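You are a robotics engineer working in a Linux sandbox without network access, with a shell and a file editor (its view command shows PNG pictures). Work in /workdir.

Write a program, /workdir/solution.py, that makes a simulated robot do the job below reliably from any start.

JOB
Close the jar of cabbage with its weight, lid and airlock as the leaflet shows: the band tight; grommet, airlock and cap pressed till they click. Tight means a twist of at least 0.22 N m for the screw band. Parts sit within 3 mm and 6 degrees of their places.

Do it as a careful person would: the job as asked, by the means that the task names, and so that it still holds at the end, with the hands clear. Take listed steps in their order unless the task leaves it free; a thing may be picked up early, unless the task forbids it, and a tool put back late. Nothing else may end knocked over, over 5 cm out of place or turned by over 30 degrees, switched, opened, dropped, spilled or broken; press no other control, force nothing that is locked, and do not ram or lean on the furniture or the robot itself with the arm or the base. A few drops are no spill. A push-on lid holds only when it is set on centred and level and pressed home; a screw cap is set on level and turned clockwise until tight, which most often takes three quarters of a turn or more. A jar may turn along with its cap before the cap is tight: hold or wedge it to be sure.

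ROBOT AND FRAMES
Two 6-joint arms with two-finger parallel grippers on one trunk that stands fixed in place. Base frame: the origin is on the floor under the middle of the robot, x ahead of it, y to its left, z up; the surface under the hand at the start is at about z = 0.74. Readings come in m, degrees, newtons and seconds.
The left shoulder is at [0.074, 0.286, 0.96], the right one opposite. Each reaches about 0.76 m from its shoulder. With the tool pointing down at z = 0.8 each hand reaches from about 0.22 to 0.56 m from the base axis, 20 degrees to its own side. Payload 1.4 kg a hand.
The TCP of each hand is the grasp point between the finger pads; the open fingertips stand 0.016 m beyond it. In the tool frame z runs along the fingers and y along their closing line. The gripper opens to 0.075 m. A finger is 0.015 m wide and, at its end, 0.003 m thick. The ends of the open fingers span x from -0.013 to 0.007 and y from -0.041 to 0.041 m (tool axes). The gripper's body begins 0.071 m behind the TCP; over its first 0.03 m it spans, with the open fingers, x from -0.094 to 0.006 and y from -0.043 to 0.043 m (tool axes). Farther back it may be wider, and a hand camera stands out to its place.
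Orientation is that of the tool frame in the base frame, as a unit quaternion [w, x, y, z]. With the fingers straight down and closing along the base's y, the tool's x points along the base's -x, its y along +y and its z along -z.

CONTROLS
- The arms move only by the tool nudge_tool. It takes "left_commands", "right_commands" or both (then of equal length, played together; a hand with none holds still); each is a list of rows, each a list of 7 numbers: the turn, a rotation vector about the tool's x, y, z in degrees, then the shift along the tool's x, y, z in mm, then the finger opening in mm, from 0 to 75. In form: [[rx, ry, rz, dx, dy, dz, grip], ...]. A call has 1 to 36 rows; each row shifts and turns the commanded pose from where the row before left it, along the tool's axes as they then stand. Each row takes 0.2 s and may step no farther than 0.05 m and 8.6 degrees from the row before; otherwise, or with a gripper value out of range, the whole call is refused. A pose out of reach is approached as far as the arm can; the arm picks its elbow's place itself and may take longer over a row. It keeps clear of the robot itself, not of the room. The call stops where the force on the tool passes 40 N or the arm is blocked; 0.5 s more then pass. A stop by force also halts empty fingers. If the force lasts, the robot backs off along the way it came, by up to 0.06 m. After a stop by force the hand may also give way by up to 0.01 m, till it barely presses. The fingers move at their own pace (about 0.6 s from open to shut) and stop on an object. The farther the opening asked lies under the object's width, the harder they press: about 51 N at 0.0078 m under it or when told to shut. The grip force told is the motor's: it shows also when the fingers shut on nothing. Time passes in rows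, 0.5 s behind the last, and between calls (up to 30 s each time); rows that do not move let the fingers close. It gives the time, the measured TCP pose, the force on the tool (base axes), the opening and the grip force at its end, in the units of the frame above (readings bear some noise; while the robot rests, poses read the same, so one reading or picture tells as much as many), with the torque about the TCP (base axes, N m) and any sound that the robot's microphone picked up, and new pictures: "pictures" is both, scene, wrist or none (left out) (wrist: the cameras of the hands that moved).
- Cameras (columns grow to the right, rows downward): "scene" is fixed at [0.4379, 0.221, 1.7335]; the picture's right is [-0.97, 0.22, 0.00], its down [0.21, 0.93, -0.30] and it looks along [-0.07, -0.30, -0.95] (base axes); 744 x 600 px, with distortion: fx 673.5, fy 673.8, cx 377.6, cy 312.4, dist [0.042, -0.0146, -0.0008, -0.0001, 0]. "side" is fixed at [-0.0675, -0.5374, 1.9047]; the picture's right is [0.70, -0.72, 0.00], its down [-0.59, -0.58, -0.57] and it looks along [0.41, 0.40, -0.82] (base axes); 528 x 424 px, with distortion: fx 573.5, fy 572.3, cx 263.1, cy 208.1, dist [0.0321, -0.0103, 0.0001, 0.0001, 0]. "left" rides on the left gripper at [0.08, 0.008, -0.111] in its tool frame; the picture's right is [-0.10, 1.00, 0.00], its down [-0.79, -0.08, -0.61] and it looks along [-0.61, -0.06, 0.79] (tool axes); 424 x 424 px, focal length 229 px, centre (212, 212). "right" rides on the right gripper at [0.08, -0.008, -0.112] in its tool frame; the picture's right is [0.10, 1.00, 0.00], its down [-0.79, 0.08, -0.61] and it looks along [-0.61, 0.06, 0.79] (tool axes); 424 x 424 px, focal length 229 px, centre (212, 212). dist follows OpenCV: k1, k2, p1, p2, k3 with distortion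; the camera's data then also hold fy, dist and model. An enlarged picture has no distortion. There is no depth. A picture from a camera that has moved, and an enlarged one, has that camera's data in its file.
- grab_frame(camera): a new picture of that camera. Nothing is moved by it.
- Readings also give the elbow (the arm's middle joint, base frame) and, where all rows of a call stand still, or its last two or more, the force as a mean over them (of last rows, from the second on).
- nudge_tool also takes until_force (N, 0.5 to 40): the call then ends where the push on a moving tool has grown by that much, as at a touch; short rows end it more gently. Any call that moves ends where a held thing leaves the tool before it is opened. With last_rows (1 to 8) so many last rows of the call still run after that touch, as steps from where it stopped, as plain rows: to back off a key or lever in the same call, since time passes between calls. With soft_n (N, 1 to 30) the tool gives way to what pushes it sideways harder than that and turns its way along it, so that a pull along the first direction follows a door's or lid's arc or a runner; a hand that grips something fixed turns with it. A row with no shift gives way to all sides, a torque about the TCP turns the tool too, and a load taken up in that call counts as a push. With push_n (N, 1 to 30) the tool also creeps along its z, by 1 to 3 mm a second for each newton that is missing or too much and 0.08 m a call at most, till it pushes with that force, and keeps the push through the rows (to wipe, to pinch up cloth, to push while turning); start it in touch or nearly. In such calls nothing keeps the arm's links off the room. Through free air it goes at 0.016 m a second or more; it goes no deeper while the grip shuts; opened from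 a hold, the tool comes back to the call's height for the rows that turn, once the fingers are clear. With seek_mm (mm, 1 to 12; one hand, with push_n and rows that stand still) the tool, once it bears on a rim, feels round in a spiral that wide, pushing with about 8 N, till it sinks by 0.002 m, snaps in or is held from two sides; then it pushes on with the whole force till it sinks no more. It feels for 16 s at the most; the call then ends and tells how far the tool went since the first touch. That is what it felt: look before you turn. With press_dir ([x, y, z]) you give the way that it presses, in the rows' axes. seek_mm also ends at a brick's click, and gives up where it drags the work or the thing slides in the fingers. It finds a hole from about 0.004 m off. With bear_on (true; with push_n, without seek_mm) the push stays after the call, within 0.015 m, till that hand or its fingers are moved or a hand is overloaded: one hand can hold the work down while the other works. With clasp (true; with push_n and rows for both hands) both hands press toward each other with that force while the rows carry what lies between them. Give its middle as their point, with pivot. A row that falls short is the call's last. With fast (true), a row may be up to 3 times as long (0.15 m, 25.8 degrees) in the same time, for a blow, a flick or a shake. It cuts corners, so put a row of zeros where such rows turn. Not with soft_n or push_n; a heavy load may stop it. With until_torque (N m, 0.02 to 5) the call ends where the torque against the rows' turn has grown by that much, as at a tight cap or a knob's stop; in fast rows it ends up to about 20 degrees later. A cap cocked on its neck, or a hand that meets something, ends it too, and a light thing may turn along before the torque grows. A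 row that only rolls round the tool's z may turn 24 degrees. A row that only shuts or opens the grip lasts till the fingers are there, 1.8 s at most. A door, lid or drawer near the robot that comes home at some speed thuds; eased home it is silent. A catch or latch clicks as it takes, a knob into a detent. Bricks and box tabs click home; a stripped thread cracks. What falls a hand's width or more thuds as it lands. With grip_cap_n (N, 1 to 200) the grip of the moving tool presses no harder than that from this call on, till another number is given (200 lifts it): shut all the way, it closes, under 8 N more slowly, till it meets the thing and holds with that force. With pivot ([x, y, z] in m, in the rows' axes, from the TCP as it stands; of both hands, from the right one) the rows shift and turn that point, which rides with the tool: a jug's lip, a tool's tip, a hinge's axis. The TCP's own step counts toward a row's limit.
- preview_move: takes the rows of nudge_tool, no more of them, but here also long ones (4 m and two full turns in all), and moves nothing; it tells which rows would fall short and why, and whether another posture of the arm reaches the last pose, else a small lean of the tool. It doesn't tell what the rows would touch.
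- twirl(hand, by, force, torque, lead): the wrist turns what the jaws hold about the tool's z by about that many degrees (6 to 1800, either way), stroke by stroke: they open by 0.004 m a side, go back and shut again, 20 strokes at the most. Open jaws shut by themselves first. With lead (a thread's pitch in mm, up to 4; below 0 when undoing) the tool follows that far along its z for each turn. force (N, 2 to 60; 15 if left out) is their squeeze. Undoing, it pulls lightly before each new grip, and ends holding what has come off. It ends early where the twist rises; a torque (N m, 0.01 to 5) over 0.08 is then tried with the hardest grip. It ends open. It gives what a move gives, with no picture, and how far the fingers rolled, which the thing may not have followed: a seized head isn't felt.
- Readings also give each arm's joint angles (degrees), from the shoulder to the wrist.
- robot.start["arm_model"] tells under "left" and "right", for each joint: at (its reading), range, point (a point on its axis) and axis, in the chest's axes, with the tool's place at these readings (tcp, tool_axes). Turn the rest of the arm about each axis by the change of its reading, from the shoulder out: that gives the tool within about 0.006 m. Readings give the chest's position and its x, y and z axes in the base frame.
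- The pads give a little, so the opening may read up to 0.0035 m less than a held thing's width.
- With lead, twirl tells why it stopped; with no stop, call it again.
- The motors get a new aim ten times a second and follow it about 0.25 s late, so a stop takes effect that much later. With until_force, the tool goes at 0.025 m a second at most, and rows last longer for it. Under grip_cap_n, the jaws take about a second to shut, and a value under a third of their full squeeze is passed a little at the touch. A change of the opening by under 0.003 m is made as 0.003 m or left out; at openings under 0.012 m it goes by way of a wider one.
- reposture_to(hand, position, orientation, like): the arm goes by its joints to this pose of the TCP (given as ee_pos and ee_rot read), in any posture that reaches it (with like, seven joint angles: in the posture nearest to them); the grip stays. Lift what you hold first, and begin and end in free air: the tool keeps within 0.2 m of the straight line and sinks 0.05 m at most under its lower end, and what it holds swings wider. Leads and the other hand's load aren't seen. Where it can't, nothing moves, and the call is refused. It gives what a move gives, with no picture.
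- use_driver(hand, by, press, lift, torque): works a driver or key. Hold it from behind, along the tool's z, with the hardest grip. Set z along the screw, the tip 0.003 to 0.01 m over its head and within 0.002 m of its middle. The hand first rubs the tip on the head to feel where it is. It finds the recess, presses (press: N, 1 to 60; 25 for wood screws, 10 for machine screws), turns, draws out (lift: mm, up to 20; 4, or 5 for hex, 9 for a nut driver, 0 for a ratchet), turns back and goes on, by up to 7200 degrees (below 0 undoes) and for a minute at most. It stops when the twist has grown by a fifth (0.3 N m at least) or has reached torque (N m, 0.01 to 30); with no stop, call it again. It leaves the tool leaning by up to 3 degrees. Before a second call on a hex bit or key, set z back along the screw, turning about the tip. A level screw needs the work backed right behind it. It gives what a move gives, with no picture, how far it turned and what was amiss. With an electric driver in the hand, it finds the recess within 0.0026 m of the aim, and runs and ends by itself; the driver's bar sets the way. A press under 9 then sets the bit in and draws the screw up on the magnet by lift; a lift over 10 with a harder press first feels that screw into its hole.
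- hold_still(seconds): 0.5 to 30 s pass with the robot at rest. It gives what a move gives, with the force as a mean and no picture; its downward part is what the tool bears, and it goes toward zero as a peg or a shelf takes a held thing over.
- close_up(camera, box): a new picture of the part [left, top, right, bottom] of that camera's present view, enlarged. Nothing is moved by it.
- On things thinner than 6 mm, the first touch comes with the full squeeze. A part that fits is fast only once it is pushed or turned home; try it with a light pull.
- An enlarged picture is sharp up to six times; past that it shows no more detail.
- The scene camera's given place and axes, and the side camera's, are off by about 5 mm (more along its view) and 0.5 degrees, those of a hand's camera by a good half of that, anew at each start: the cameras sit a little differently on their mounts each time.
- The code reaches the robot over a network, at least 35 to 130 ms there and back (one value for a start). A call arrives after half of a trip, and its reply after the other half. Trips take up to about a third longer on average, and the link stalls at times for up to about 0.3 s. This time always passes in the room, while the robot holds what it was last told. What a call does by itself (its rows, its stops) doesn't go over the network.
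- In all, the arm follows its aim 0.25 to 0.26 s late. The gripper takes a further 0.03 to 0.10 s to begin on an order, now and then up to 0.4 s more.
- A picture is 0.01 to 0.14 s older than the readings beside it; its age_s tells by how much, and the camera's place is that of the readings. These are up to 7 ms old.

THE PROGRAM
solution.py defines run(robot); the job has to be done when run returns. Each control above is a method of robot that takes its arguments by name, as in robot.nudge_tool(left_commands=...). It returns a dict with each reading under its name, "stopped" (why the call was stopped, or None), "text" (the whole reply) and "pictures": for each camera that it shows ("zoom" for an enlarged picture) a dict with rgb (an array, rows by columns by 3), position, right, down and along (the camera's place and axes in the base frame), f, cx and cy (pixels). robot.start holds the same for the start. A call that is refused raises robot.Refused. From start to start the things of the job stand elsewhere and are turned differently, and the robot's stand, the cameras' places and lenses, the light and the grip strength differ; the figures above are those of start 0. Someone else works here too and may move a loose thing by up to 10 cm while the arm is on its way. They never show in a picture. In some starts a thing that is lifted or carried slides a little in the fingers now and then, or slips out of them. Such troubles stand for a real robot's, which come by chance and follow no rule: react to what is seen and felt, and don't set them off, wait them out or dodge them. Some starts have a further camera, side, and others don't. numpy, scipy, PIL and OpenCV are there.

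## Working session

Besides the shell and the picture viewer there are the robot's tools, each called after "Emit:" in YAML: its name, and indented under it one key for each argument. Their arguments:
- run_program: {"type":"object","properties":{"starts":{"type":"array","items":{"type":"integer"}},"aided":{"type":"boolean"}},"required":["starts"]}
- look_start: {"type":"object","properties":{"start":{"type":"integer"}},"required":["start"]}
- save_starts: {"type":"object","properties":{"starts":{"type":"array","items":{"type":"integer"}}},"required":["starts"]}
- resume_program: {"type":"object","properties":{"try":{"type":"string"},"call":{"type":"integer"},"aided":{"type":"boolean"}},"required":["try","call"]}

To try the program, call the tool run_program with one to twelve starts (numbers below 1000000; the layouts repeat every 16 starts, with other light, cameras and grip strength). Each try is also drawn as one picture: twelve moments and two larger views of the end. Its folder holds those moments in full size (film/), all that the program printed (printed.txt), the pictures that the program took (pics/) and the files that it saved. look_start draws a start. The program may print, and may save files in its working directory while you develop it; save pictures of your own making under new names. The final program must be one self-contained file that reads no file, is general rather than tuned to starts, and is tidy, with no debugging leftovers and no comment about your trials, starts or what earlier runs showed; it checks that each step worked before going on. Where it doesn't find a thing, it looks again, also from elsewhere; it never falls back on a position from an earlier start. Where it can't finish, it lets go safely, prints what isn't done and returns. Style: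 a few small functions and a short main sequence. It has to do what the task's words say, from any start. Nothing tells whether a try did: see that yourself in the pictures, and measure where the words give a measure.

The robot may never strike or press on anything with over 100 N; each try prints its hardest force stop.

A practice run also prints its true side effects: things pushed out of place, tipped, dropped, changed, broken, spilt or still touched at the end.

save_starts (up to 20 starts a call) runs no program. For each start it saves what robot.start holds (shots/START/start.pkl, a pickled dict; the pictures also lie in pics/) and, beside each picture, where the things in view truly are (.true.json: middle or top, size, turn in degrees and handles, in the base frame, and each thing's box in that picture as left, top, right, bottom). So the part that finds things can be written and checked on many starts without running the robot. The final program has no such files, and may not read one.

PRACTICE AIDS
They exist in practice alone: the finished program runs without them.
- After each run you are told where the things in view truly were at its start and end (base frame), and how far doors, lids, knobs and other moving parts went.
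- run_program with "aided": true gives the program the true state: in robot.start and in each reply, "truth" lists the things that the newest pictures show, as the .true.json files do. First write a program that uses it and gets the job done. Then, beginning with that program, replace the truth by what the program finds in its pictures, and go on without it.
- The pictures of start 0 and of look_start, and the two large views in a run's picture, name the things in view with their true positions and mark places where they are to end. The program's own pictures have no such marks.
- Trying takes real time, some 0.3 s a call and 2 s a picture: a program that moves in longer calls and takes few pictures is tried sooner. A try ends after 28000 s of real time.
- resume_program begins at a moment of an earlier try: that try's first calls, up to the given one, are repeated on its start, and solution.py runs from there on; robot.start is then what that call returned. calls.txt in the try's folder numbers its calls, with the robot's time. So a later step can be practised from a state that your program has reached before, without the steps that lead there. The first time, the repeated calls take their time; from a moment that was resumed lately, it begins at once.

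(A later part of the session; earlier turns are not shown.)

```bash
cd /workdir && wc -l src/*.py && cat src/a_geom.py src/f_arm.py
```

```text
  149 src/a_geom.py
  183 src/b_shapes.py
  179 src/c_view.py
   46 src/d_parts.py
  214 src/e_room.py
  229 src/f_arm.py
  131 src/g_plan.py
  167 src/h_find.py
  216 src/i_handle.py
  166 src/j_fasten.py
 1680 total
"""Closes a jar of cabbage with its weight, lid and airlock, in the leaflet's order."""
from collections import namedtuple
from copy import copy
from functools import cache
from itertools import islice, product

import cv2
import numpy as np
from scipy.optimize import least_squares
from scipy.spatial import cKDTree
from scipy.spatial.transform import Rotation

UP = np.array([0.0, 0.0, 1.0])
TABLE = 0.74
RAD = np.pi / 180
MM = 0.001


class Failed(Exception):
    """A step did not work."""


# ---------------------------------------------------------------- geometry

def norm(v):
    return np.linalg.norm(v, axis=-1)


def unit(v):
    v = np.asarray(v, float)
    return v / (norm(v)[..., None] + 1e-12)


def rot(v):
    v = np.array(v, float)
    return Rotation.from_rotvec(v.reshape(-1, 3)).as_matrix().reshape(v.shape + (3,))


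def rotvec(R):
    return Rotation.from_matrix(R).as_rotvec()


def angle(a, b):
    return np.arccos(np.clip(np.sum(a * b, -1), -1, 1))


def frame(R=np.eye(3), p=np.zeros(3)):
    T = np.zeros(np.broadcast_shapes(np.shape(R)[:-2], np.shape(p)[:-1]) + (4, 4))
    T[..., :3, :3], T[..., :3, 3], T[..., 3, 3] = R, p, 1
    return T


def carry(T, X):
    """The points X, given in the frame T, in the outer frame."""
    return X @ np.swapaxes(T[..., :3, :3], -1, -2) + (T[..., None, :3, 3] if np.ndim(X) > 1 else T[..., :3, 3])


def shifted(T, d):
    return frame(p=d) @ T


def turned(T, v, about):
    return frame(rot(v), about - rot(v) @ about) @ T


def between(A, B, t):
    t = np.asarray(t, float)[..., None]
    return frame(rot(t * rotvec(B[:3, :3] @ A[:3, :3].T)) @ A[:3, :3], A[:3, 3] + t * (B - A)[:3, 3])


def align(a, b):
    """The rotation vector that takes direction a to direction b."""
    return unit(np.cross(a, b)) * angle(a, b)[..., None]


def heading(az):
    return np.stack([np.cos(az), np.sin(az), 0 * az], -1)


def leaning(az, lean):
    """Tool axes with the fingers down, their tips swung by lean toward the heading az."""
    return rot(np.multiply.outer(az, UP)) @ rot(np.multiply.outer(lean, [0, -1, 0])) @ np.diag([-1.0, 1, -1])


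# ---------------------------------------------------------------- arm kinematics

SIDES = {'left': 1, 'right': -1}
LIMITS = np.radians([[-140, 140], [-88, 118], [16, 175], [-88, 88], [-88, 88], [-118, 118]])
LINKS = np.array([[0, 0, 0], [0.02, 0, 0], [0, 0, 0.264], [0.245, 0, 0.06], [0.074, 0, 0], [0, 0, 0]])
AXES = np.eye(3)[[2, 1, 1, 1, 2, 0]]
STIFFNESS = np.array([80, 80, 80, 10, 10, 10.0])  # N m per radian
FLANGE = frame([[0, 0, 1], [0, 1, 0], [-1, 0, 0]], [0.1663, 0, -0.044])


def shoulder(side):
    return np.array([0.06, 0.3 * SIDES[side], 0.96])


def chain(side, q):
    """The frames of the six joints and of the tool."""
    q = q - np.array([0, 0, np.pi / 2, 0, 0, 0])
    frames = [frame(p=shoulder(side))]
    for j in range(6):
        frames.append(frames[-1] @ frame(rot(q[..., j, None] * AXES[j]), LINKS[j]))
    return frames[1:] + [frames[-1] @ FLANGE]


def fk(side, q):
    return chain(side, q)[-1]


def jacobian(side, q):
    *joints, tool = chain(side, q)
    axes = [F[:3, :3] @ a for F, a in zip(joints, AXES)]
    return np.array([np.r_[np.cross(a, (tool - F)[:3, 3]), a] for F, a in zip(joints, axes)]).T


def ik(side, T):
    x, z = T[..., :3, 0], T[..., :3, 2]
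    wrist = T[..., :3, 3] - 0.044 * x - 0.1663 * z - shoulder(side)
    az = np.arctan2(wrist[..., 1], wrist[..., 0])
    out, left = heading(az), heading(az + np.pi / 2)
    xo, xl, zo, zl = [np.sum(u * v, -1) for u in (x, z) for v in (out, left)]
    pitch, yaw = np.arctan2(-z[..., 2], zo), np.arcsin(np.clip(zl, -1, 1))
    c, s = np.cos(pitch), np.sin(pitch)
    roll = np.arctan2(xl * np.cos(yaw) - (xo * c - x[..., 2] * s) * np.sin(yaw), -xo * s - x[..., 2] * c)
    r, h = norm(wrist[..., :2]) - 0.02 - 0.074 * c, wrist[..., 2] + 0.074 * s
    upper, fore = 0.264, np.hypot(0.245, 0.06)
    bend = np.arccos(np.clip((r * r + h * h - upper ** 2 - fore ** 2) / (2 * upper * fore), -1, 1))
    lift = np.arctan2(r, h) - np.arctan2(fore * np.sin(bend), upper + fore * np.cos(bend))
    elbow = bend + np.arctan2(0.06, 0.245)
    return np.stack([az, lift, elbow, pitch - lift - elbow + np.pi / 2, yaw, roll], -1)


def strength(side, q, point):
    """The greatest downward force at a point that the joints keep up without counting as blocked."""
    levers = [np.cross(F[..., :3, :3] @ axis, point - F[..., :3, 3])[..., 2] for F, axis in zip(chain(side, q), AXES)]
    return (0.185 * STIFFNESS / (np.abs(np.stack(levers, -1)) + 1e-6)).min(-1)


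def leeway(q):
    """How far the joints are from their nearest limit."""
    return np.minimum(q - LIMITS[:, 0], LIMITS[:, 1] - q).min(-1)


def read_pose(reading, side):
    return frame(Rotation.from_quat(np.roll(reading[side + '_ee_rot'], -1)).as_matrix(), reading[side + '_ee_pos'])


# ---------------------------------------------------------------- moving an arm

Load = namedtuple('Load', 'name pose width opening')  # a held part, its pose in the tool frame, and its grasp


def hand_balls(opening):
    """Balls (x, y, z, radius) in the tool frame that enclose the gripper and its camera, with a margin."""
    balls = []
    for z in (16, 12, 8, 3, -3, -10, -19, -30, -42, -56):
        back, thick = Fingers.section(z)
        balls += [(x, s * (opening / 2 / MM + y), z, (16 - z) / 16) for s in (1, -1) for y in (0, thick)
                  for x in np.linspace(back, 6, 3 + int(-back / 14))]
    balls += [(x, y, -86, 22) for x in (-82, -57, -32, -7) for y in (-32, 0, 32)]
    balls += [(-44, 0, -120, 42), (-44, 0, -160, 42), (20, 0, -128, 16), (55, 0, -125, 16), (92, 0, -122, 26)]
    return np.array(balls) * MM


class Arm(Camera):
    """One arm with its camera: where it is told to be, where it truly is, and what it holds."""

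    def __init__(self, robot, side):
        super().__init__(robot, side)
        self.side, self.other, self.clicks = side, None, 0
        self.note(robot.start)
        self.aim, self.meant, self.grip, self.load = self.joints, self.joints, self.width, None
        self.offsets, self.lead, self.sightings = np.zeros(6), np.zeros(6), []
        self.mount = self.told_mount = np.linalg.inv(fk(side, self.joints)) @ self.told

    def note(self, reply):
        self.reply, self.width = reply, reply[self.side + '_width']
        self.joints = ik(self.side, read_pose(reply, self.side))
        self.clicks += any(sound in (reply.get('heard') or '') for sound in ('snap', 'click'))

    @property
    def gripping(self):
        return self.reply[self.side + '_grip_force'] > 3 and self.width > MM

    def pose(self, q=None):
        """The true pose of the tool when the joints read q."""
        return shifted(fk(self.side, (self.joints if q is None else q) + self.offsets), self.shift)

    @property
    def goal(self):
        """Where the command means the tool to be."""
        return self.pose(self.meant)

    def solve(self, T):
        return ik(self.side, shifted(T, -self.shift)) - self.offsets

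    def balls(self, q):
        """Centres and radii of balls that enclose the arm, the hand and its load."""
        *joints, tool = chain(self.side, q + self.offsets)
        hand, load = hand_balls(self.grip), self.load
        if load:
            hand = np.r_[hand, np.pad(carry(load.pose, SHAPES[load.name].hull[::2]), ((0, 0), (0, 1)))]
        elbow, wrist, knuckle = (F[..., None, :3, 3] for F in joints[2:5])
        links = [elbow + np.linspace(0, 1, 5)[:, None] * (wrist - elbow), knuckle]
        return np.concatenate([carry(tool, hand[:, :3]), *links], -2) + self.shift, np.r_[hand[:, 3], [0.05] * 6]

    def clearance(self, room, q):
        """The least gap between the arm in the postures q and all around it."""
        centres, radii = self.balls(q)
        theirs, their_radii = self.other.balls(self.other.joints)
        distance, nearest = cKDTree(theirs).query(centres, distance_upper_bound=0.17)
        return (np.minimum(room.gap(centres), distance - np.r_[their_radii, 0][nearest] - 0.025) - radii).min(-1)

    def play(self, path, pace=30 * MM, **options):
        """Runs the command through these postures, pace a row at most. Tells whether it got to the end."""
        aims = [self.aim]
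        for q in path:
            poses = fk(self.side, np.linspace(aims[-1], q, 9))
            step = 8 * np.abs([difference(A, B) for A, B in zip(poses, poses[1:])]).max(0)
            aims += list(np.linspace(aims[-1], q, 2 + int(max(norm(step[:3]) / pace, norm(step[3:]) / min(0.12, 6 * pace))))[1:])
        poses = fk(self.side, np.array(aims))
        steps = np.linalg.inv(poses[:-1]) @ poses[1:]
        rows = np.c_[rotvec(steps[:, :3, :3]) / RAD, steps[:, :3, 3] / MM, np.full(len(steps), np.clip(self.grip / MM, 0, 75))]
        for first in range(0, len(rows), 36):
            self.note(self.robot.nudge_tool(**{self.side + '_commands': rows[first:first + 36].tolist()}, **options))
            if self.reply['stopped'] or 'now the measured one' in self.reply['text']:
                self.aim, self.meant, self.lead = self.joints, self.joints, np.zeros(6)
                return False
        self.aim, self.meant = aims[-1], aims[-1] - self.lead
        return True

    def move(self, path, pace=30 * MM, **options):
        if not self.play(path, pace, **options):
            raise Failed(f'the {self.side} arm was stopped: {self.reply["stopped"] or "out of reach"}')

    def glide(self, T, pace=8 * MM, **options):
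        """Moves the tool straight to T."""
        path = self.solve(between(self.goal, T, np.linspace(0, 1, 2 + int(norm(difference(T, self.goal)[:3]) / pace))[1:]))
        self.move(np.clip(path + self.lead, *(LIMITS + [RAD, -RAD]).T), 1.5 * pace, **options)

    def settle(self, T, tolerance=0.8 * MM, tries=10):
        """Brings the tool to T through free air, against the joints' friction and sag."""
        self.glide(T)
        for _ in range(tries):
            if norm(difference(T, self.pose()) * [1, 1, 0.7, 0.03, 0.03, 0.03]) < tolerance:
                break
            self.correct(difference(T, self.pose()))
            self.glide(T)

    def correct(self, error):
        """Lets the command lead the goal by this much more, sparing the shoulder, which sticks the most."""
        J, weights = jacobian(self.side, self.joints), np.repeat([1, 0.01], 3)
        step = np.linalg.solve(J.T * weights @ J + np.diag([0, 0.01, 0, 0, 0, 0]) + 1e-5 * np.eye(6), J.T * weights @ error)
        self.lead = np.clip(self.lead + step, -3 * RAD, 3 * RAD)

    def bear(self, poses, force, point, ahead=0.0):
        """Runs the tool through poses, but at its present height less ahead, pressing down at a point by its joints' springs."""
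        path = []
        for T in poses:
            T = shifted(T, UP * ((self.pose() - T)[2, 3] - ahead))
            q, wrench = self.solve(T), -force * np.r_[UP, np.cross(point - T[:3, 3], UP)]
            path.append(q + self.lead + jacobian(self.side, q + self.offsets).T @ wrench / STIFFNESS)
        return self.play(path, 12 * MM)

    def keep_over(self, T, gain):
        self.correct(gain * difference(T, self.pose()) * [1, 1, 0, 0.5, 0.5, 0.5])

    def relax(self):
        self.play([self.joints + self.lead], 10 * MM)

    def set_grip(self, opening, force=None):
        self.grip = opening
        self.move([self.aim], **({'grip_cap_n': force} if force else {}))

    def detours(self, q):
        """The posture q, postures above and behind it, and a tucked one."""
        T = self.pose(q)
        ways = self.solve(np.array([shifted(T, up * UP - back * T[:3, 2]) for up, back in
                                    ((0.05, 0), (0.11, 0), (0, 0.06), (0.07, 0.06), (0.18, 0.04), (0.25, 0.1))]))
        return [q, *ways[leeway(ways) > 2 * RAD], np.r_[q[0], np.radians([-15, 85, 70, 0, 0])]]

    def travel(self, room, goal):
        """Goes to a posture by the shortest way that keeps well clear of everything."""
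        stops = [self.detours(self.joints), self.detours(goal)]
        ends = np.array([self.joints, goal])
        tight = self.clearance(room, ends)

        @cache
        def berth(a, b):
            """The widest berth that a leg keeps, allowing for its ends being near to things."""
            postures = np.linspace(a, b, 2 + int(np.abs(np.subtract(a, b)).max() / (2 * RAD)))
            gaps, away = self.clearance(room, postures), norm(self.pose(postures)[:, None, :3, 3] - self.pose(ends)[:, :3, 3])
            return np.maximum(gaps, ((gaps[:, None] - tight + 0.15 * abs(tight) + MM) / (7 * away + 1e-6)).max(1)).min()

        ways = sorted(([ends[0], a, b, goal] for a, b in product(*stops)),
                      key=lambda way: norm(np.diff(way, axis=0) * [2, 2, 2, 1, 1, 0.5]).sum())
        for wanted, way in product((0.035, 0.015, 0.005), ways):
            if all(berth(tuple(a), tuple(b)) > wanted for a, b in zip(way, way[1:])):
                self.lead = np.zeros(6)
                self.move(np.repeat(way[1:], 2, 0)[:-1])
                if np.abs(self.joints - self.aim).max() > 2 * RAD:
                    self.aim = self.joints
                    self.move([goal])
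                return
        raise Failed(f'the {self.side} arm has no clear way')

    def park(self, room):
        """Gets out of the way and out of the cameras' sight; a load stays over the table."""
        rest = np.radians([25, 5, 95, 70, 0, 0] if self.load else [80, -15, 95, 70, 0, 0]) * [SIDES[self.side], 1, 1, 1, 1, 1]
        if np.abs(self.joints - rest).max() > 3 * RAD:
            self.travel(room, rest)

    def vantages(self, room, point, dips, distances):
        """Postures from which the hand's camera sees a point, and its lines of sight."""
        az, dip, distance = (v.ravel() for v in np.meshgrid(np.arange(-120, 121, 10) * RAD, np.radians(dips), distances))
        sights = heading(az) * np.cos(dip)[:, None] - UP * np.sin(dip)[:, None]
        R = leaning(az, 68 * RAD - dip)
        q = self.solve(frame(R, point - distance[:, None] * sights - R @ self.mount[:3, 3]))
        good = np.flatnonzero(leeway(q) > 5 * RAD)
        good = good[self.clearance(room, q[good]) > 0.02] if len(good) else good
        return q[good], sights[good]

    def place(self, told=None):
        if told is not None:
            self.joints = ik(self.side, told @ np.linalg.inv(self.told_mount))
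        return self.pose() @ self.mount

    def screens(self):
        return [(Fingers(arm.width), arm.pose()) for arm in (self, self.other)]

    def find_fingers(self):
        """Corrects the camera's place on the hand by the outline of the fingers."""
        self.set_grip(0.04)
        view = self.look(self.pose()[:3, 3], 0.04)
        T, fingers, view.screens = self.pose(), Fingers(self.width), []
        tried = sweep(view, fingers, [shifted(T, view.R[:, 2] * d * MM) for d in (-6, -3, 0, 3, 6)], 0.01)
        match = max((fit([view], fingers, S, belief(0.005, 1e-4)) for S in tried), key=lambda m: m.evidence)
        if match.share > 0.4:
            self.mount = shifted(self.mount, (T - match.pose)[:3, 3] @ T[:3, :3])

    def find_itself(self, room):
        """Corrects the arm's pose by the boards that its camera sees from near by."""
        if self.sightings:
            self.calibrate()
        view, count = self.look().favour(COLOURS[BOARDS[0]]), len(self.sightings)
        view.screens += [(SHAPES[name], T) for name, T in room.items() if name in PARTS + ['jar']]
        doubt = 0.07 if not count else 0.03 if count < 3 else 0.01
        for name, T in room.ground().items():
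            board, sight = SHAPES[name], T[:3, 3] - view.eye
            if norm(sight) < 0.5 and unit(sight)[2] < -0.4 and view.outline(board, T)[-1] > 0.45:
                turns = [turned(T, UP * a * doubt, T[:3, 3]) for a in np.linspace(-2, 2, 9)]
                tried = sweep(view, board, [shifted(S, view.R[:, 2] * d * doubt) for S in turns for d in (-0.3, 0, 0.3)], doubt)
                prior = belief(0.4 * doubt, 1.5 * doubt, 1.5 * doubt)
                match = max((fit([view], board, S, prior, slack=4 * MM) for S in tried[:3]), key=lambda m: m.evidence)
                match = fit([view], board, match.pose, prior)
                if match.share > 0.7:
                    self.sightings.append((self.joints, np.linalg.inv(self.pose()) @ match.pose, T))
        if len(self.sightings) > count:
            self.calibrate()
            view.camera = self.place()
            self.gains = self.gains * balance(view, room)

    def calibrate(self):
        """Fits joint offsets and a shift to the sightings, those from postures like the present one counting most."""
        q, seen, true = map(np.array, zip(*self.sightings))
        spread = np.outer(0.4 + norm(q - self.joints), [2 * MM, 2 * MM, 1.2 * MM, 0.004, 0.004, 0.008])

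        def misfit(x):
            T = shifted(fk(self.side, q + x[:6]), x[6:]) @ seen
            errors = np.c_[(T - true)[:, :3, 3], rotvec(T[:, :3, :3] @ np.swapaxes(true[:, :3, :3], 1, 2))]
            return np.r_[(errors / spread).ravel(), x / np.r_[np.radians([1.5, 1.5, 1.5, 5, 5, 5]), [0.02] * 3]]

        x = least_squares(misfit, np.r_[self.offsets, self.shift], loss='soft_l1').x
        self.offsets, self.shift = x[:6], x[6:]
```

```bash
cd /workdir && cat src/g_plan.py src/h_find.py
```

```text
# ---------------------------------------------------------------- choosing a grasp

# walls that the pads can meet (mm): from which height to which, how far off the axis their middle is, and how wide they are
Wall = namedtuple('Wall', 'low high offset width')
WALLS = {'weight': [Wall(12, 21, 0, 14), Wall(1, 10, 0, 42)], 'ring': [Wall(5, 9, 22.5, 7), Wall(5, 9, -22.5, 7)],
         'lid': [Wall(7, 16, 0, 25), Wall(5, 7, 0, 52)], 'band': [Wall(0, 20, 0, 60)],
         'grommet': [Wall(8, 17, 0, 21), Wall(2, 8, 0, 14)], 'body': [Wall(20, 74, 0, 34), Wall(2, 13, 0, 9)],
         'bell': [Wall(0, 31, 0, 22)], 'cap': [Wall(0, 12, 0, 41)]}
SQUEEZE = {'weight': 25, 'ring': 15, 'lid': 25, 'band': 25, 'grommet': 15, 'body': 15, 'bell': 10, 'cap': 15}  # N

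# what a part sits on, and the heights of its foot above that one's foot (mm):
# at the first touch, from which on it may be let go, at which it is let go, and when home
Seat = namedtuple('Seat', 'base touch entered release home')
SEATS = {'weight': Seat('jar', 162, 152, 141, 137.7), 'ring': Seat('jar', 162, 160.5, 159.5, 157),
         'lid': Seat('ring', 9, 6.5, 4, 4), 'band': Seat('jar', 168, 159, 155, 150), 'grommet': Seat('lid', 16, 12.5, 9.5, 8),
         'body': Seat('grommet', 17, 9, 5, 3), 'bell': Seat('body', 74, 64, 54, 27), 'cap': Seat('body', 74, 70.5, 67.5, 66)}

Grasps = namedtuple('Grasps', 'poses width opening merit')  # tool poses in a part's frame, by way of holding and by spin
Move = namedtuple('Move', 'value arm width opening pick place')  # place: where the part goes, None for its seat
FAIR = 1.0  # a move of this value is worth no rest on the way


def mouth(room, name):
    return carry(room[name], UP * SHAPES[name].height / 2)


def seat_pose(room, name, height):
    """The pose of a part whose foot stands this many mm above the foot of its base."""
    base = SEATS[name].base
    return frame(p=mouth(room, base) + UP * (height * MM - SHAPES[base].height + SHAPES[name].height / 2))


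def backed(T, distance):
    return shifted(T, -distance * T[..., :3, 2])


def spun(G):
    """Tool poses in a part's frame, spun about its axis."""
    return frame(rot(np.outer(np.arange(0, 360, 12) * RAD, UP))) @ G[..., None, :, :]


@cache
def grasps(name):
    """The ways to hold a part; their merit grows with the length of wall that lies well within the pads."""
    shape, ways = SHAPES[name], []
    for wall in WALLS[name]:
        opening = min(wall.width + (10 if wall.width < 15 else 14), 75) * MM
        balls, line = hand_balls(opening), np.arange(wall.low + 0.25, wall.high, 0.5)[:, None] * UP * MM - UP * shape.height / 2
        for lean, height, depth in product(np.arange(-144, 145, 6) * RAD, np.linspace(0.1, 0.9, 3 + len(line) // 40), (2, 4, 7, 12)):
            R = leaning(0.0, lean)
            G = frame(R, line[int(height * len(line))] + R @ [-np.clip(6 * lean, -2, 3), wall.offset, depth - 16] * MM)
            x, _, z = carry(np.linalg.inv(G), line).T / MM
            cover = 0.5 * np.clip(np.min([7.5 - x, 0.55 * (16 - z), 0.7 * (x - Fingers.section(z)[0]) + 1.5], 0), 0, 4).sum()
            if cover > 2.5 and min((shape.gap(carry(backed(G, d), balls[:, :3])) - balls[:, 3]).min() for d in (0, 0.01, 0.02)) > MM:
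                ways.append((G, wall.width * MM, opening, 0.5 * np.log(min(cover, 60) / 20) - np.interp(abs(lean / RAD - 15), [0, 45, 150], [0, 0.7, 1.2])))
    G, width, opening, merit = map(np.array, zip(*ways))
    return Grasps(spun(G), width, opening, merit - merit.max())


def rate(arms, room, ways, T, wanted=True):
    """How well each arm can take a part at T or leave it there, by way and by spin; -inf where it can't."""
    poses, values = T @ ways.poses, np.full((len(arms), *ways.poses.shape[:2]), -np.inf)
    for width, opening in set(zip(ways.width, ways.opening)):
        wide, shut = hand_balls(opening), hand_balls(width)
        lowest = (poses[..., 2, :] @ np.c_[wide[:, :3], np.ones(len(wide))].T - wide[:, 3]).min(-1)
        tried = np.nonzero(((ways.width == width) & wanted)[:, None] & (lowest > TABLE) & (poses[..., 2, 2] < 0.2))
        tool = poses[tried]
        stops = np.array([tool, backed(tool, 0.025), backed(tool, 0.06), shifted(tool, 0.04 * UP)])
        postures = np.array([arm.solve(stops) for arm in arms])
        free = leeway(postures).min(1)
        gap = np.where(free.max(0) > 2 * RAD, 3 * MM, 0)
        for stop, hand in zip([*stops, tool, tool], [wide[::5], wide[::2], wide[::2], shut[::2], shut[:40], wide]):
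            alive = gap > 0.5 * MM
            gap[alive] = np.minimum(gap[alive], (room.gap(carry(stop[alive], hand[:, :3])) - hand[:, 3]).min(-1))
        wrist = 0.5 * postures[:, 0, :, 4] ** 2 + 0.15 * postures[:, 0, :, 5] ** 2
        values[:, tried[0], tried[1]] = np.where((gap > 0.5 * MM) & (free > 2 * RAD),
                                                 0.3 * gap / MM + 3 * np.minimum(free, 0.15) - wrist, -np.inf)
    return values


def rate_seat(arms, room, ways, name):
    """As rate; a grasp counts less the nearer the seat comes to the rim of the hand's picture."""
    below = np.linalg.inv(ways.poses[:, 0] @ arms[0].mount) @ np.r_[0, 0, -SHAPES[name].height / 2 - 0.01, 1]
    aside = angle(unit(below[:, :3]), UP) / RAD
    values = rate(arms, room, ways, seat_pose(room, name, SEATS[name].release), aside < 34)
    return values - 0.06 * np.maximum(aside - 18, 0)[:, None]


def free_spots(room):
    """Places with room around them: the best on the table to either side, and the best on the lid board."""
    P = np.array([(x, y, 0) for x in np.arange(0.32, 0.53, 0.02) for y in np.arange(-0.4, 0.41, 0.02)])
    P[:, 2] = room.level(P)
    P = P[(room.level(P[:, None] + 0.04 * heading(np.arange(8) * np.pi / 4)) == P[:, 2:]).all(1)]
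    free = np.min([SHAPES[name].gap(carry(np.linalg.inv(T), P + 0.02 * UP)) * (0.6 if name in ('jar', 'leaflet') else 1)
                   for name, T in room.items() if name != 'lid board'], 0)
    score = np.minimum(free, 0.08) - 0.15 * np.abs(P[:, 0] - 0.39) - 0.08 * np.abs(np.abs(P[:, 1]) - 0.15)
    raised, left = P[:, 2] > TABLE, P[:, 1] > room['jar'][1, 3]
    zones = [zone & (free > 0.03) for zone in (raised, ~raised & left, ~raised & ~left)]
    return [P[zone][score[zone].argmax()] for zone in zones if zone.any()]


def rests(room, name):
    """Poses in which a part can be set down."""
    axes = [UP] * (name != 'body') + list(heading(np.arange(8) * np.pi / 4)) * (90 in RESTS[name])
    poses = [posed(spot, axis) for spot in free_spots(room) for axis in axes]
    return [shifted(T, UP * (T[2, 3] - carry(T, SHAPES[name].hull)[:, 2].min())) for T in poses]


def best_move(arms, ways, here, there, place=None):
    value = here.max(2) + there.max(2) + ways.merit
    a, w = np.unravel_index(value.argmax(), value.shape)
    return Move(value[a, w], arms[a], ways.width[w], ways.opening[w], ways.poses[w, here[a, w].argmax()], place)


def plan(arms, room, name):
    """The first move of the best way to take a part to its seat, with up to two rests on the way."""
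    ways, others = grasps(name), room.without(name)
    here, seat = rate(arms, others, ways, room[name]), rate_seat(arms, others, ways, name)
    move = best_move(arms, ways, here, seat)
    if move.value < FAIR:
        places = rests(others, name)
        tables = [rate(arms, others, ways, T) for T in places]
        worth = [best_move(arms, ways, table, seat).value for table in tables]
        for table, T, value in zip(tables, places, worth):
            onward = max(min(best_move(arms, ways, table, further).value, v) for further, v in zip(tables, worth))
            first = best_move(arms, ways, here, table, T)
            value = min(first.value + 0.5, max(value, onward - 0.7)) + 0.1 * first.value - 0.9
            move = max(move, first._replace(value=value), key=lambda m: m.value)
    if move.value == -np.inf:
        raise Failed(f'no way to grasp the {name}')
    return move


# ---------------------------------------------------------------- finding the things

class Cell:
    """The robot's arms and fixed cameras, and what they know of the room."""

    def __init__(self, robot):
        self.arms, self.room = [Arm(robot, side) for side in SIDES], Room()
        self.arms[0].other, self.arms[1].other = self.arms[::-1]
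        self.cameras = [Camera(robot, name) for name in ('scene', 'side') if name in robot.start['pictures']]
        self.scene = self.cameras[0]

    def park(self):
        for arm in sorted(self.arms, key=lambda arm: arm.load is not None):
            arm.park(self.room)


def candidates(camera, room, name, overview):
    """The poses of a thing at the spots where its colour shows, the best first."""
    matches = []
    for spot in islice(spots(overview, room, name), 5):
        if camera.sees(spot) and all(norm(spot - m.pose[:3, 3]) > 1.3 * SHAPES[name].size or m.share < 0.5 for m in matches):
            matches.append(recognise([camera.look(spot, max(0.06, 1.3 * SHAPES[name].size))], room, name, spot)[0])
            if matches[-1].share > 0.7 or name in ('leaflet', 'jar'):
                break
    return [match.pose for match in sorted(matches, key=lambda match: -match.evidence) if match.share > 0.25]


def find(cell, name, overview):
    """The pose of a large thing, by the scene camera or else by another."""
    for camera in cell.cameras:
        for T in candidates(camera, cell.room, name, overview if camera is cell.scene else camera.look()):
            return T
    raise Failed(f'the {name} was not found')


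def survey(cell):
    """Finds the boards, by them the scene camera's errors, and then all the other things."""
    room, scene = cell.room, cell.scene
    cell.park()
    overview = scene.look()
    for name in BOARDS:
        room[name] = find(cell, name, overview)
    sight = np.mean([unit(room[name][:3, 3] - overview.eye) for name in BOARDS], 0)
    scene.gains = balance(overview, room)
    scene.shift = sight / sight[2] * np.average([TABLE + Board.height / 2 - room[name][2, 3] for name in BOARDS], weights=[2, 1])
    overview = scene.look()
    for name in BOARDS:
        room[name] = room.rested(name, shifted(room[name], scene.shift), overview.eye)
    for name in ('leaflet', 'jar'):
        room[name] = find(cell, name, overview)
    for name in ('cap', 'bell', 'ring', 'band', 'lid', 'weight', 'body', 'grommet'):
        room.update({name: T for T in candidates(scene, room, name, overview)[:1]})


def warm_up(arm, room):
    """Finds the errors of an arm's readings by looking at the boards from several postures."""
    arm.find_fingers()
    near, far = sorted(room.ground().values(), key=lambda T: -T[1, 3] * SIDES[arm.side])
    for board, dip, distance, swing in ((near, 55, 0.38, 0), (near, 40, 0.3, 35), (far, 45, 0.34, 0), (near, 55, 0.28, -25)):
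        postures, sights = arm.vantages(room, board[:3, 3], dip + np.array([-10, 0, 10]), [distance, distance + 0.05])
        if len(postures):
            wish = rot(swing * RAD * UP) @ unit((board[:3, 3] - shoulder(arm.side)) * [1, 1, 0]) - UP * np.tan(dip * RAD)
            arm.travel(room, postures[np.argmax(sights @ wish)])
            arm.find_itself(room)
    arm.park(room)


def match_jar(camera, room, spot, reach):
    """The jar, with what is on it, near a spot."""
    stack, T = room.stack()
    T = shifted(T, (spot - T[:3, 3]) * [1, 1, 0])
    view = camera.look(T[:3, 3] - 0.04 * UP, 0.115)
    seen = view.at_height(view.pixel(sweep(view, stack, [T], reach)[0][:3, 3]), T[2, 3])
    return fit([view], stack, frame(p=seen), belief([0.02, 0.02, 1e-3], 1e-4), slack=2 * MM)


def follow_jar(cell):
    """Looks whether the jar stands where it did, and finds it again if it does not."""
    room = cell.room
    names, T = room.stacked(), room.stack()[1]
    match = match_jar(cell.scene, room, T[:3, 3], 0.012)
    for camera, enough in zip(cell.cameras, (0.48, 0.35)):
        if match.share < enough:
            others = [match_jar(camera, room, spot, 0.04) for spot in islice(spots(camera.look(), room.ground(), 'jar'), 2)]
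            match = max([match, *others], key=lambda m: m.evidence)
    if match.share < 0.3:
        raise Failed('the jar was not found')
    room.update({name: shifted(room[name], (match.pose - T)[:3, 3] * [1, 1, 0]) for name in names})


def take_stock(cell):
    """Clears the cameras' sight and looks whether the jar or a board has been moved."""
    room = cell.room
    cell.park()
    follow_jar(cell)
    overview = cell.scene.look()
    overview.screens = [(SHAPES[name], room[name]) for name in room.stacked()]
    for name in BOARDS:
        if judge(overview, SHAPES[name], room[name])[0] < 0.4:
            room[name] = room.rested(name, find(cell, name, overview), overview.eye)


def look_closely(cell, name, views):
    """A picture of a part from near by, from a side that the other views don't show."""
    room, options = cell.room, []
    point = room[name][:3, 3]
    seen_from = unit(point - np.array([view.eye for view in views]))
    for arm in cell.arms:
        postures, sights = arm.vantages(room, point, [30, 42, 55], [0.2, 0.25])
        rays = point - sights[:, None] * np.arange(0.03, 0.2, 0.01)[:, None]
        unhindered = np.minimum(room.without(name).gap(rays).min(1) / SHAPES[name].size, 0.8)
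        value = 2 * unhindered - (sights @ seen_from.T).max(1) - 3 * norm((arm.pose(postures) @ arm.mount)[:, :3, 3] - point)
        value += 0.7 * np.abs(sights @ room[name][:3, 2]) * (name == 'bell')
        options += [(v, arm, q) for v, q in zip(value - 0.4 * postures[:, 4] ** 2 - abs(point[1] - shoulder(arm.side)[1]), postures)]
    if not options:
        raise Failed(f'no hand gets near the {name}')
    _, arm, q = max(options, key=lambda option: option[0])
    arm.other.park(room)
    arm.travel(room, q)
    arm.find_itself(room)
    return arm.look_at(room, name, 0.025)


def examine(cell, name):
    """Looks at a part from more and more sides till it is clear how it lies; tells whether it is there at all."""
    room = cell.room
    cell.park()
    views = [cell.scene.look_at(room, name, 0.025)]
    for _ in range(3):
        views.append(look_closely(cell, name, views))
        best, *others = recognise(views, room, name, room[name][:3, 3])
        if best.share < (0.42 if name == 'body' else 0.55):
            return False
        room[name] = best.pose
        if all(m.evidence < best.evidence - MARGIN for m in others if angle(m.pose[:3, 2], best.pose[:3, 2]) > 25 * RAD):
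            break
    return True


def guesses(cell, name):
    """Where a part may be: where it was, then wherever the fixed cameras and the hands' cameras show its colour."""
    room = cell.room
    if name in room:
        yield room[name]
    for camera in cell.cameras:
        cell.park()
        yield from candidates(camera, room.fixtures(), name, camera.look())[:3]
    for arm, y in product(cell.arms, (0.35, 0.1)):
        postures, sights = arm.vantages(room, np.array([0.45, y * SIDES[arm.side], TABLE]), [55, 65], [0.38, 0.44])
        if len(postures):
            arm.other.park(room)
            arm.travel(room, postures[sights[:, 0].argmax()])
            yield from candidates(arm, room.fixtures(), name, arm.look())[:2]


def locate(cell, name):
    for T in guesses(cell, name):
        cell.room[name] = T
        if examine(cell, name):
            return
        del cell.room[name]
    raise Failed(f'the {name} was not found')


MARGIN = 1.5
```

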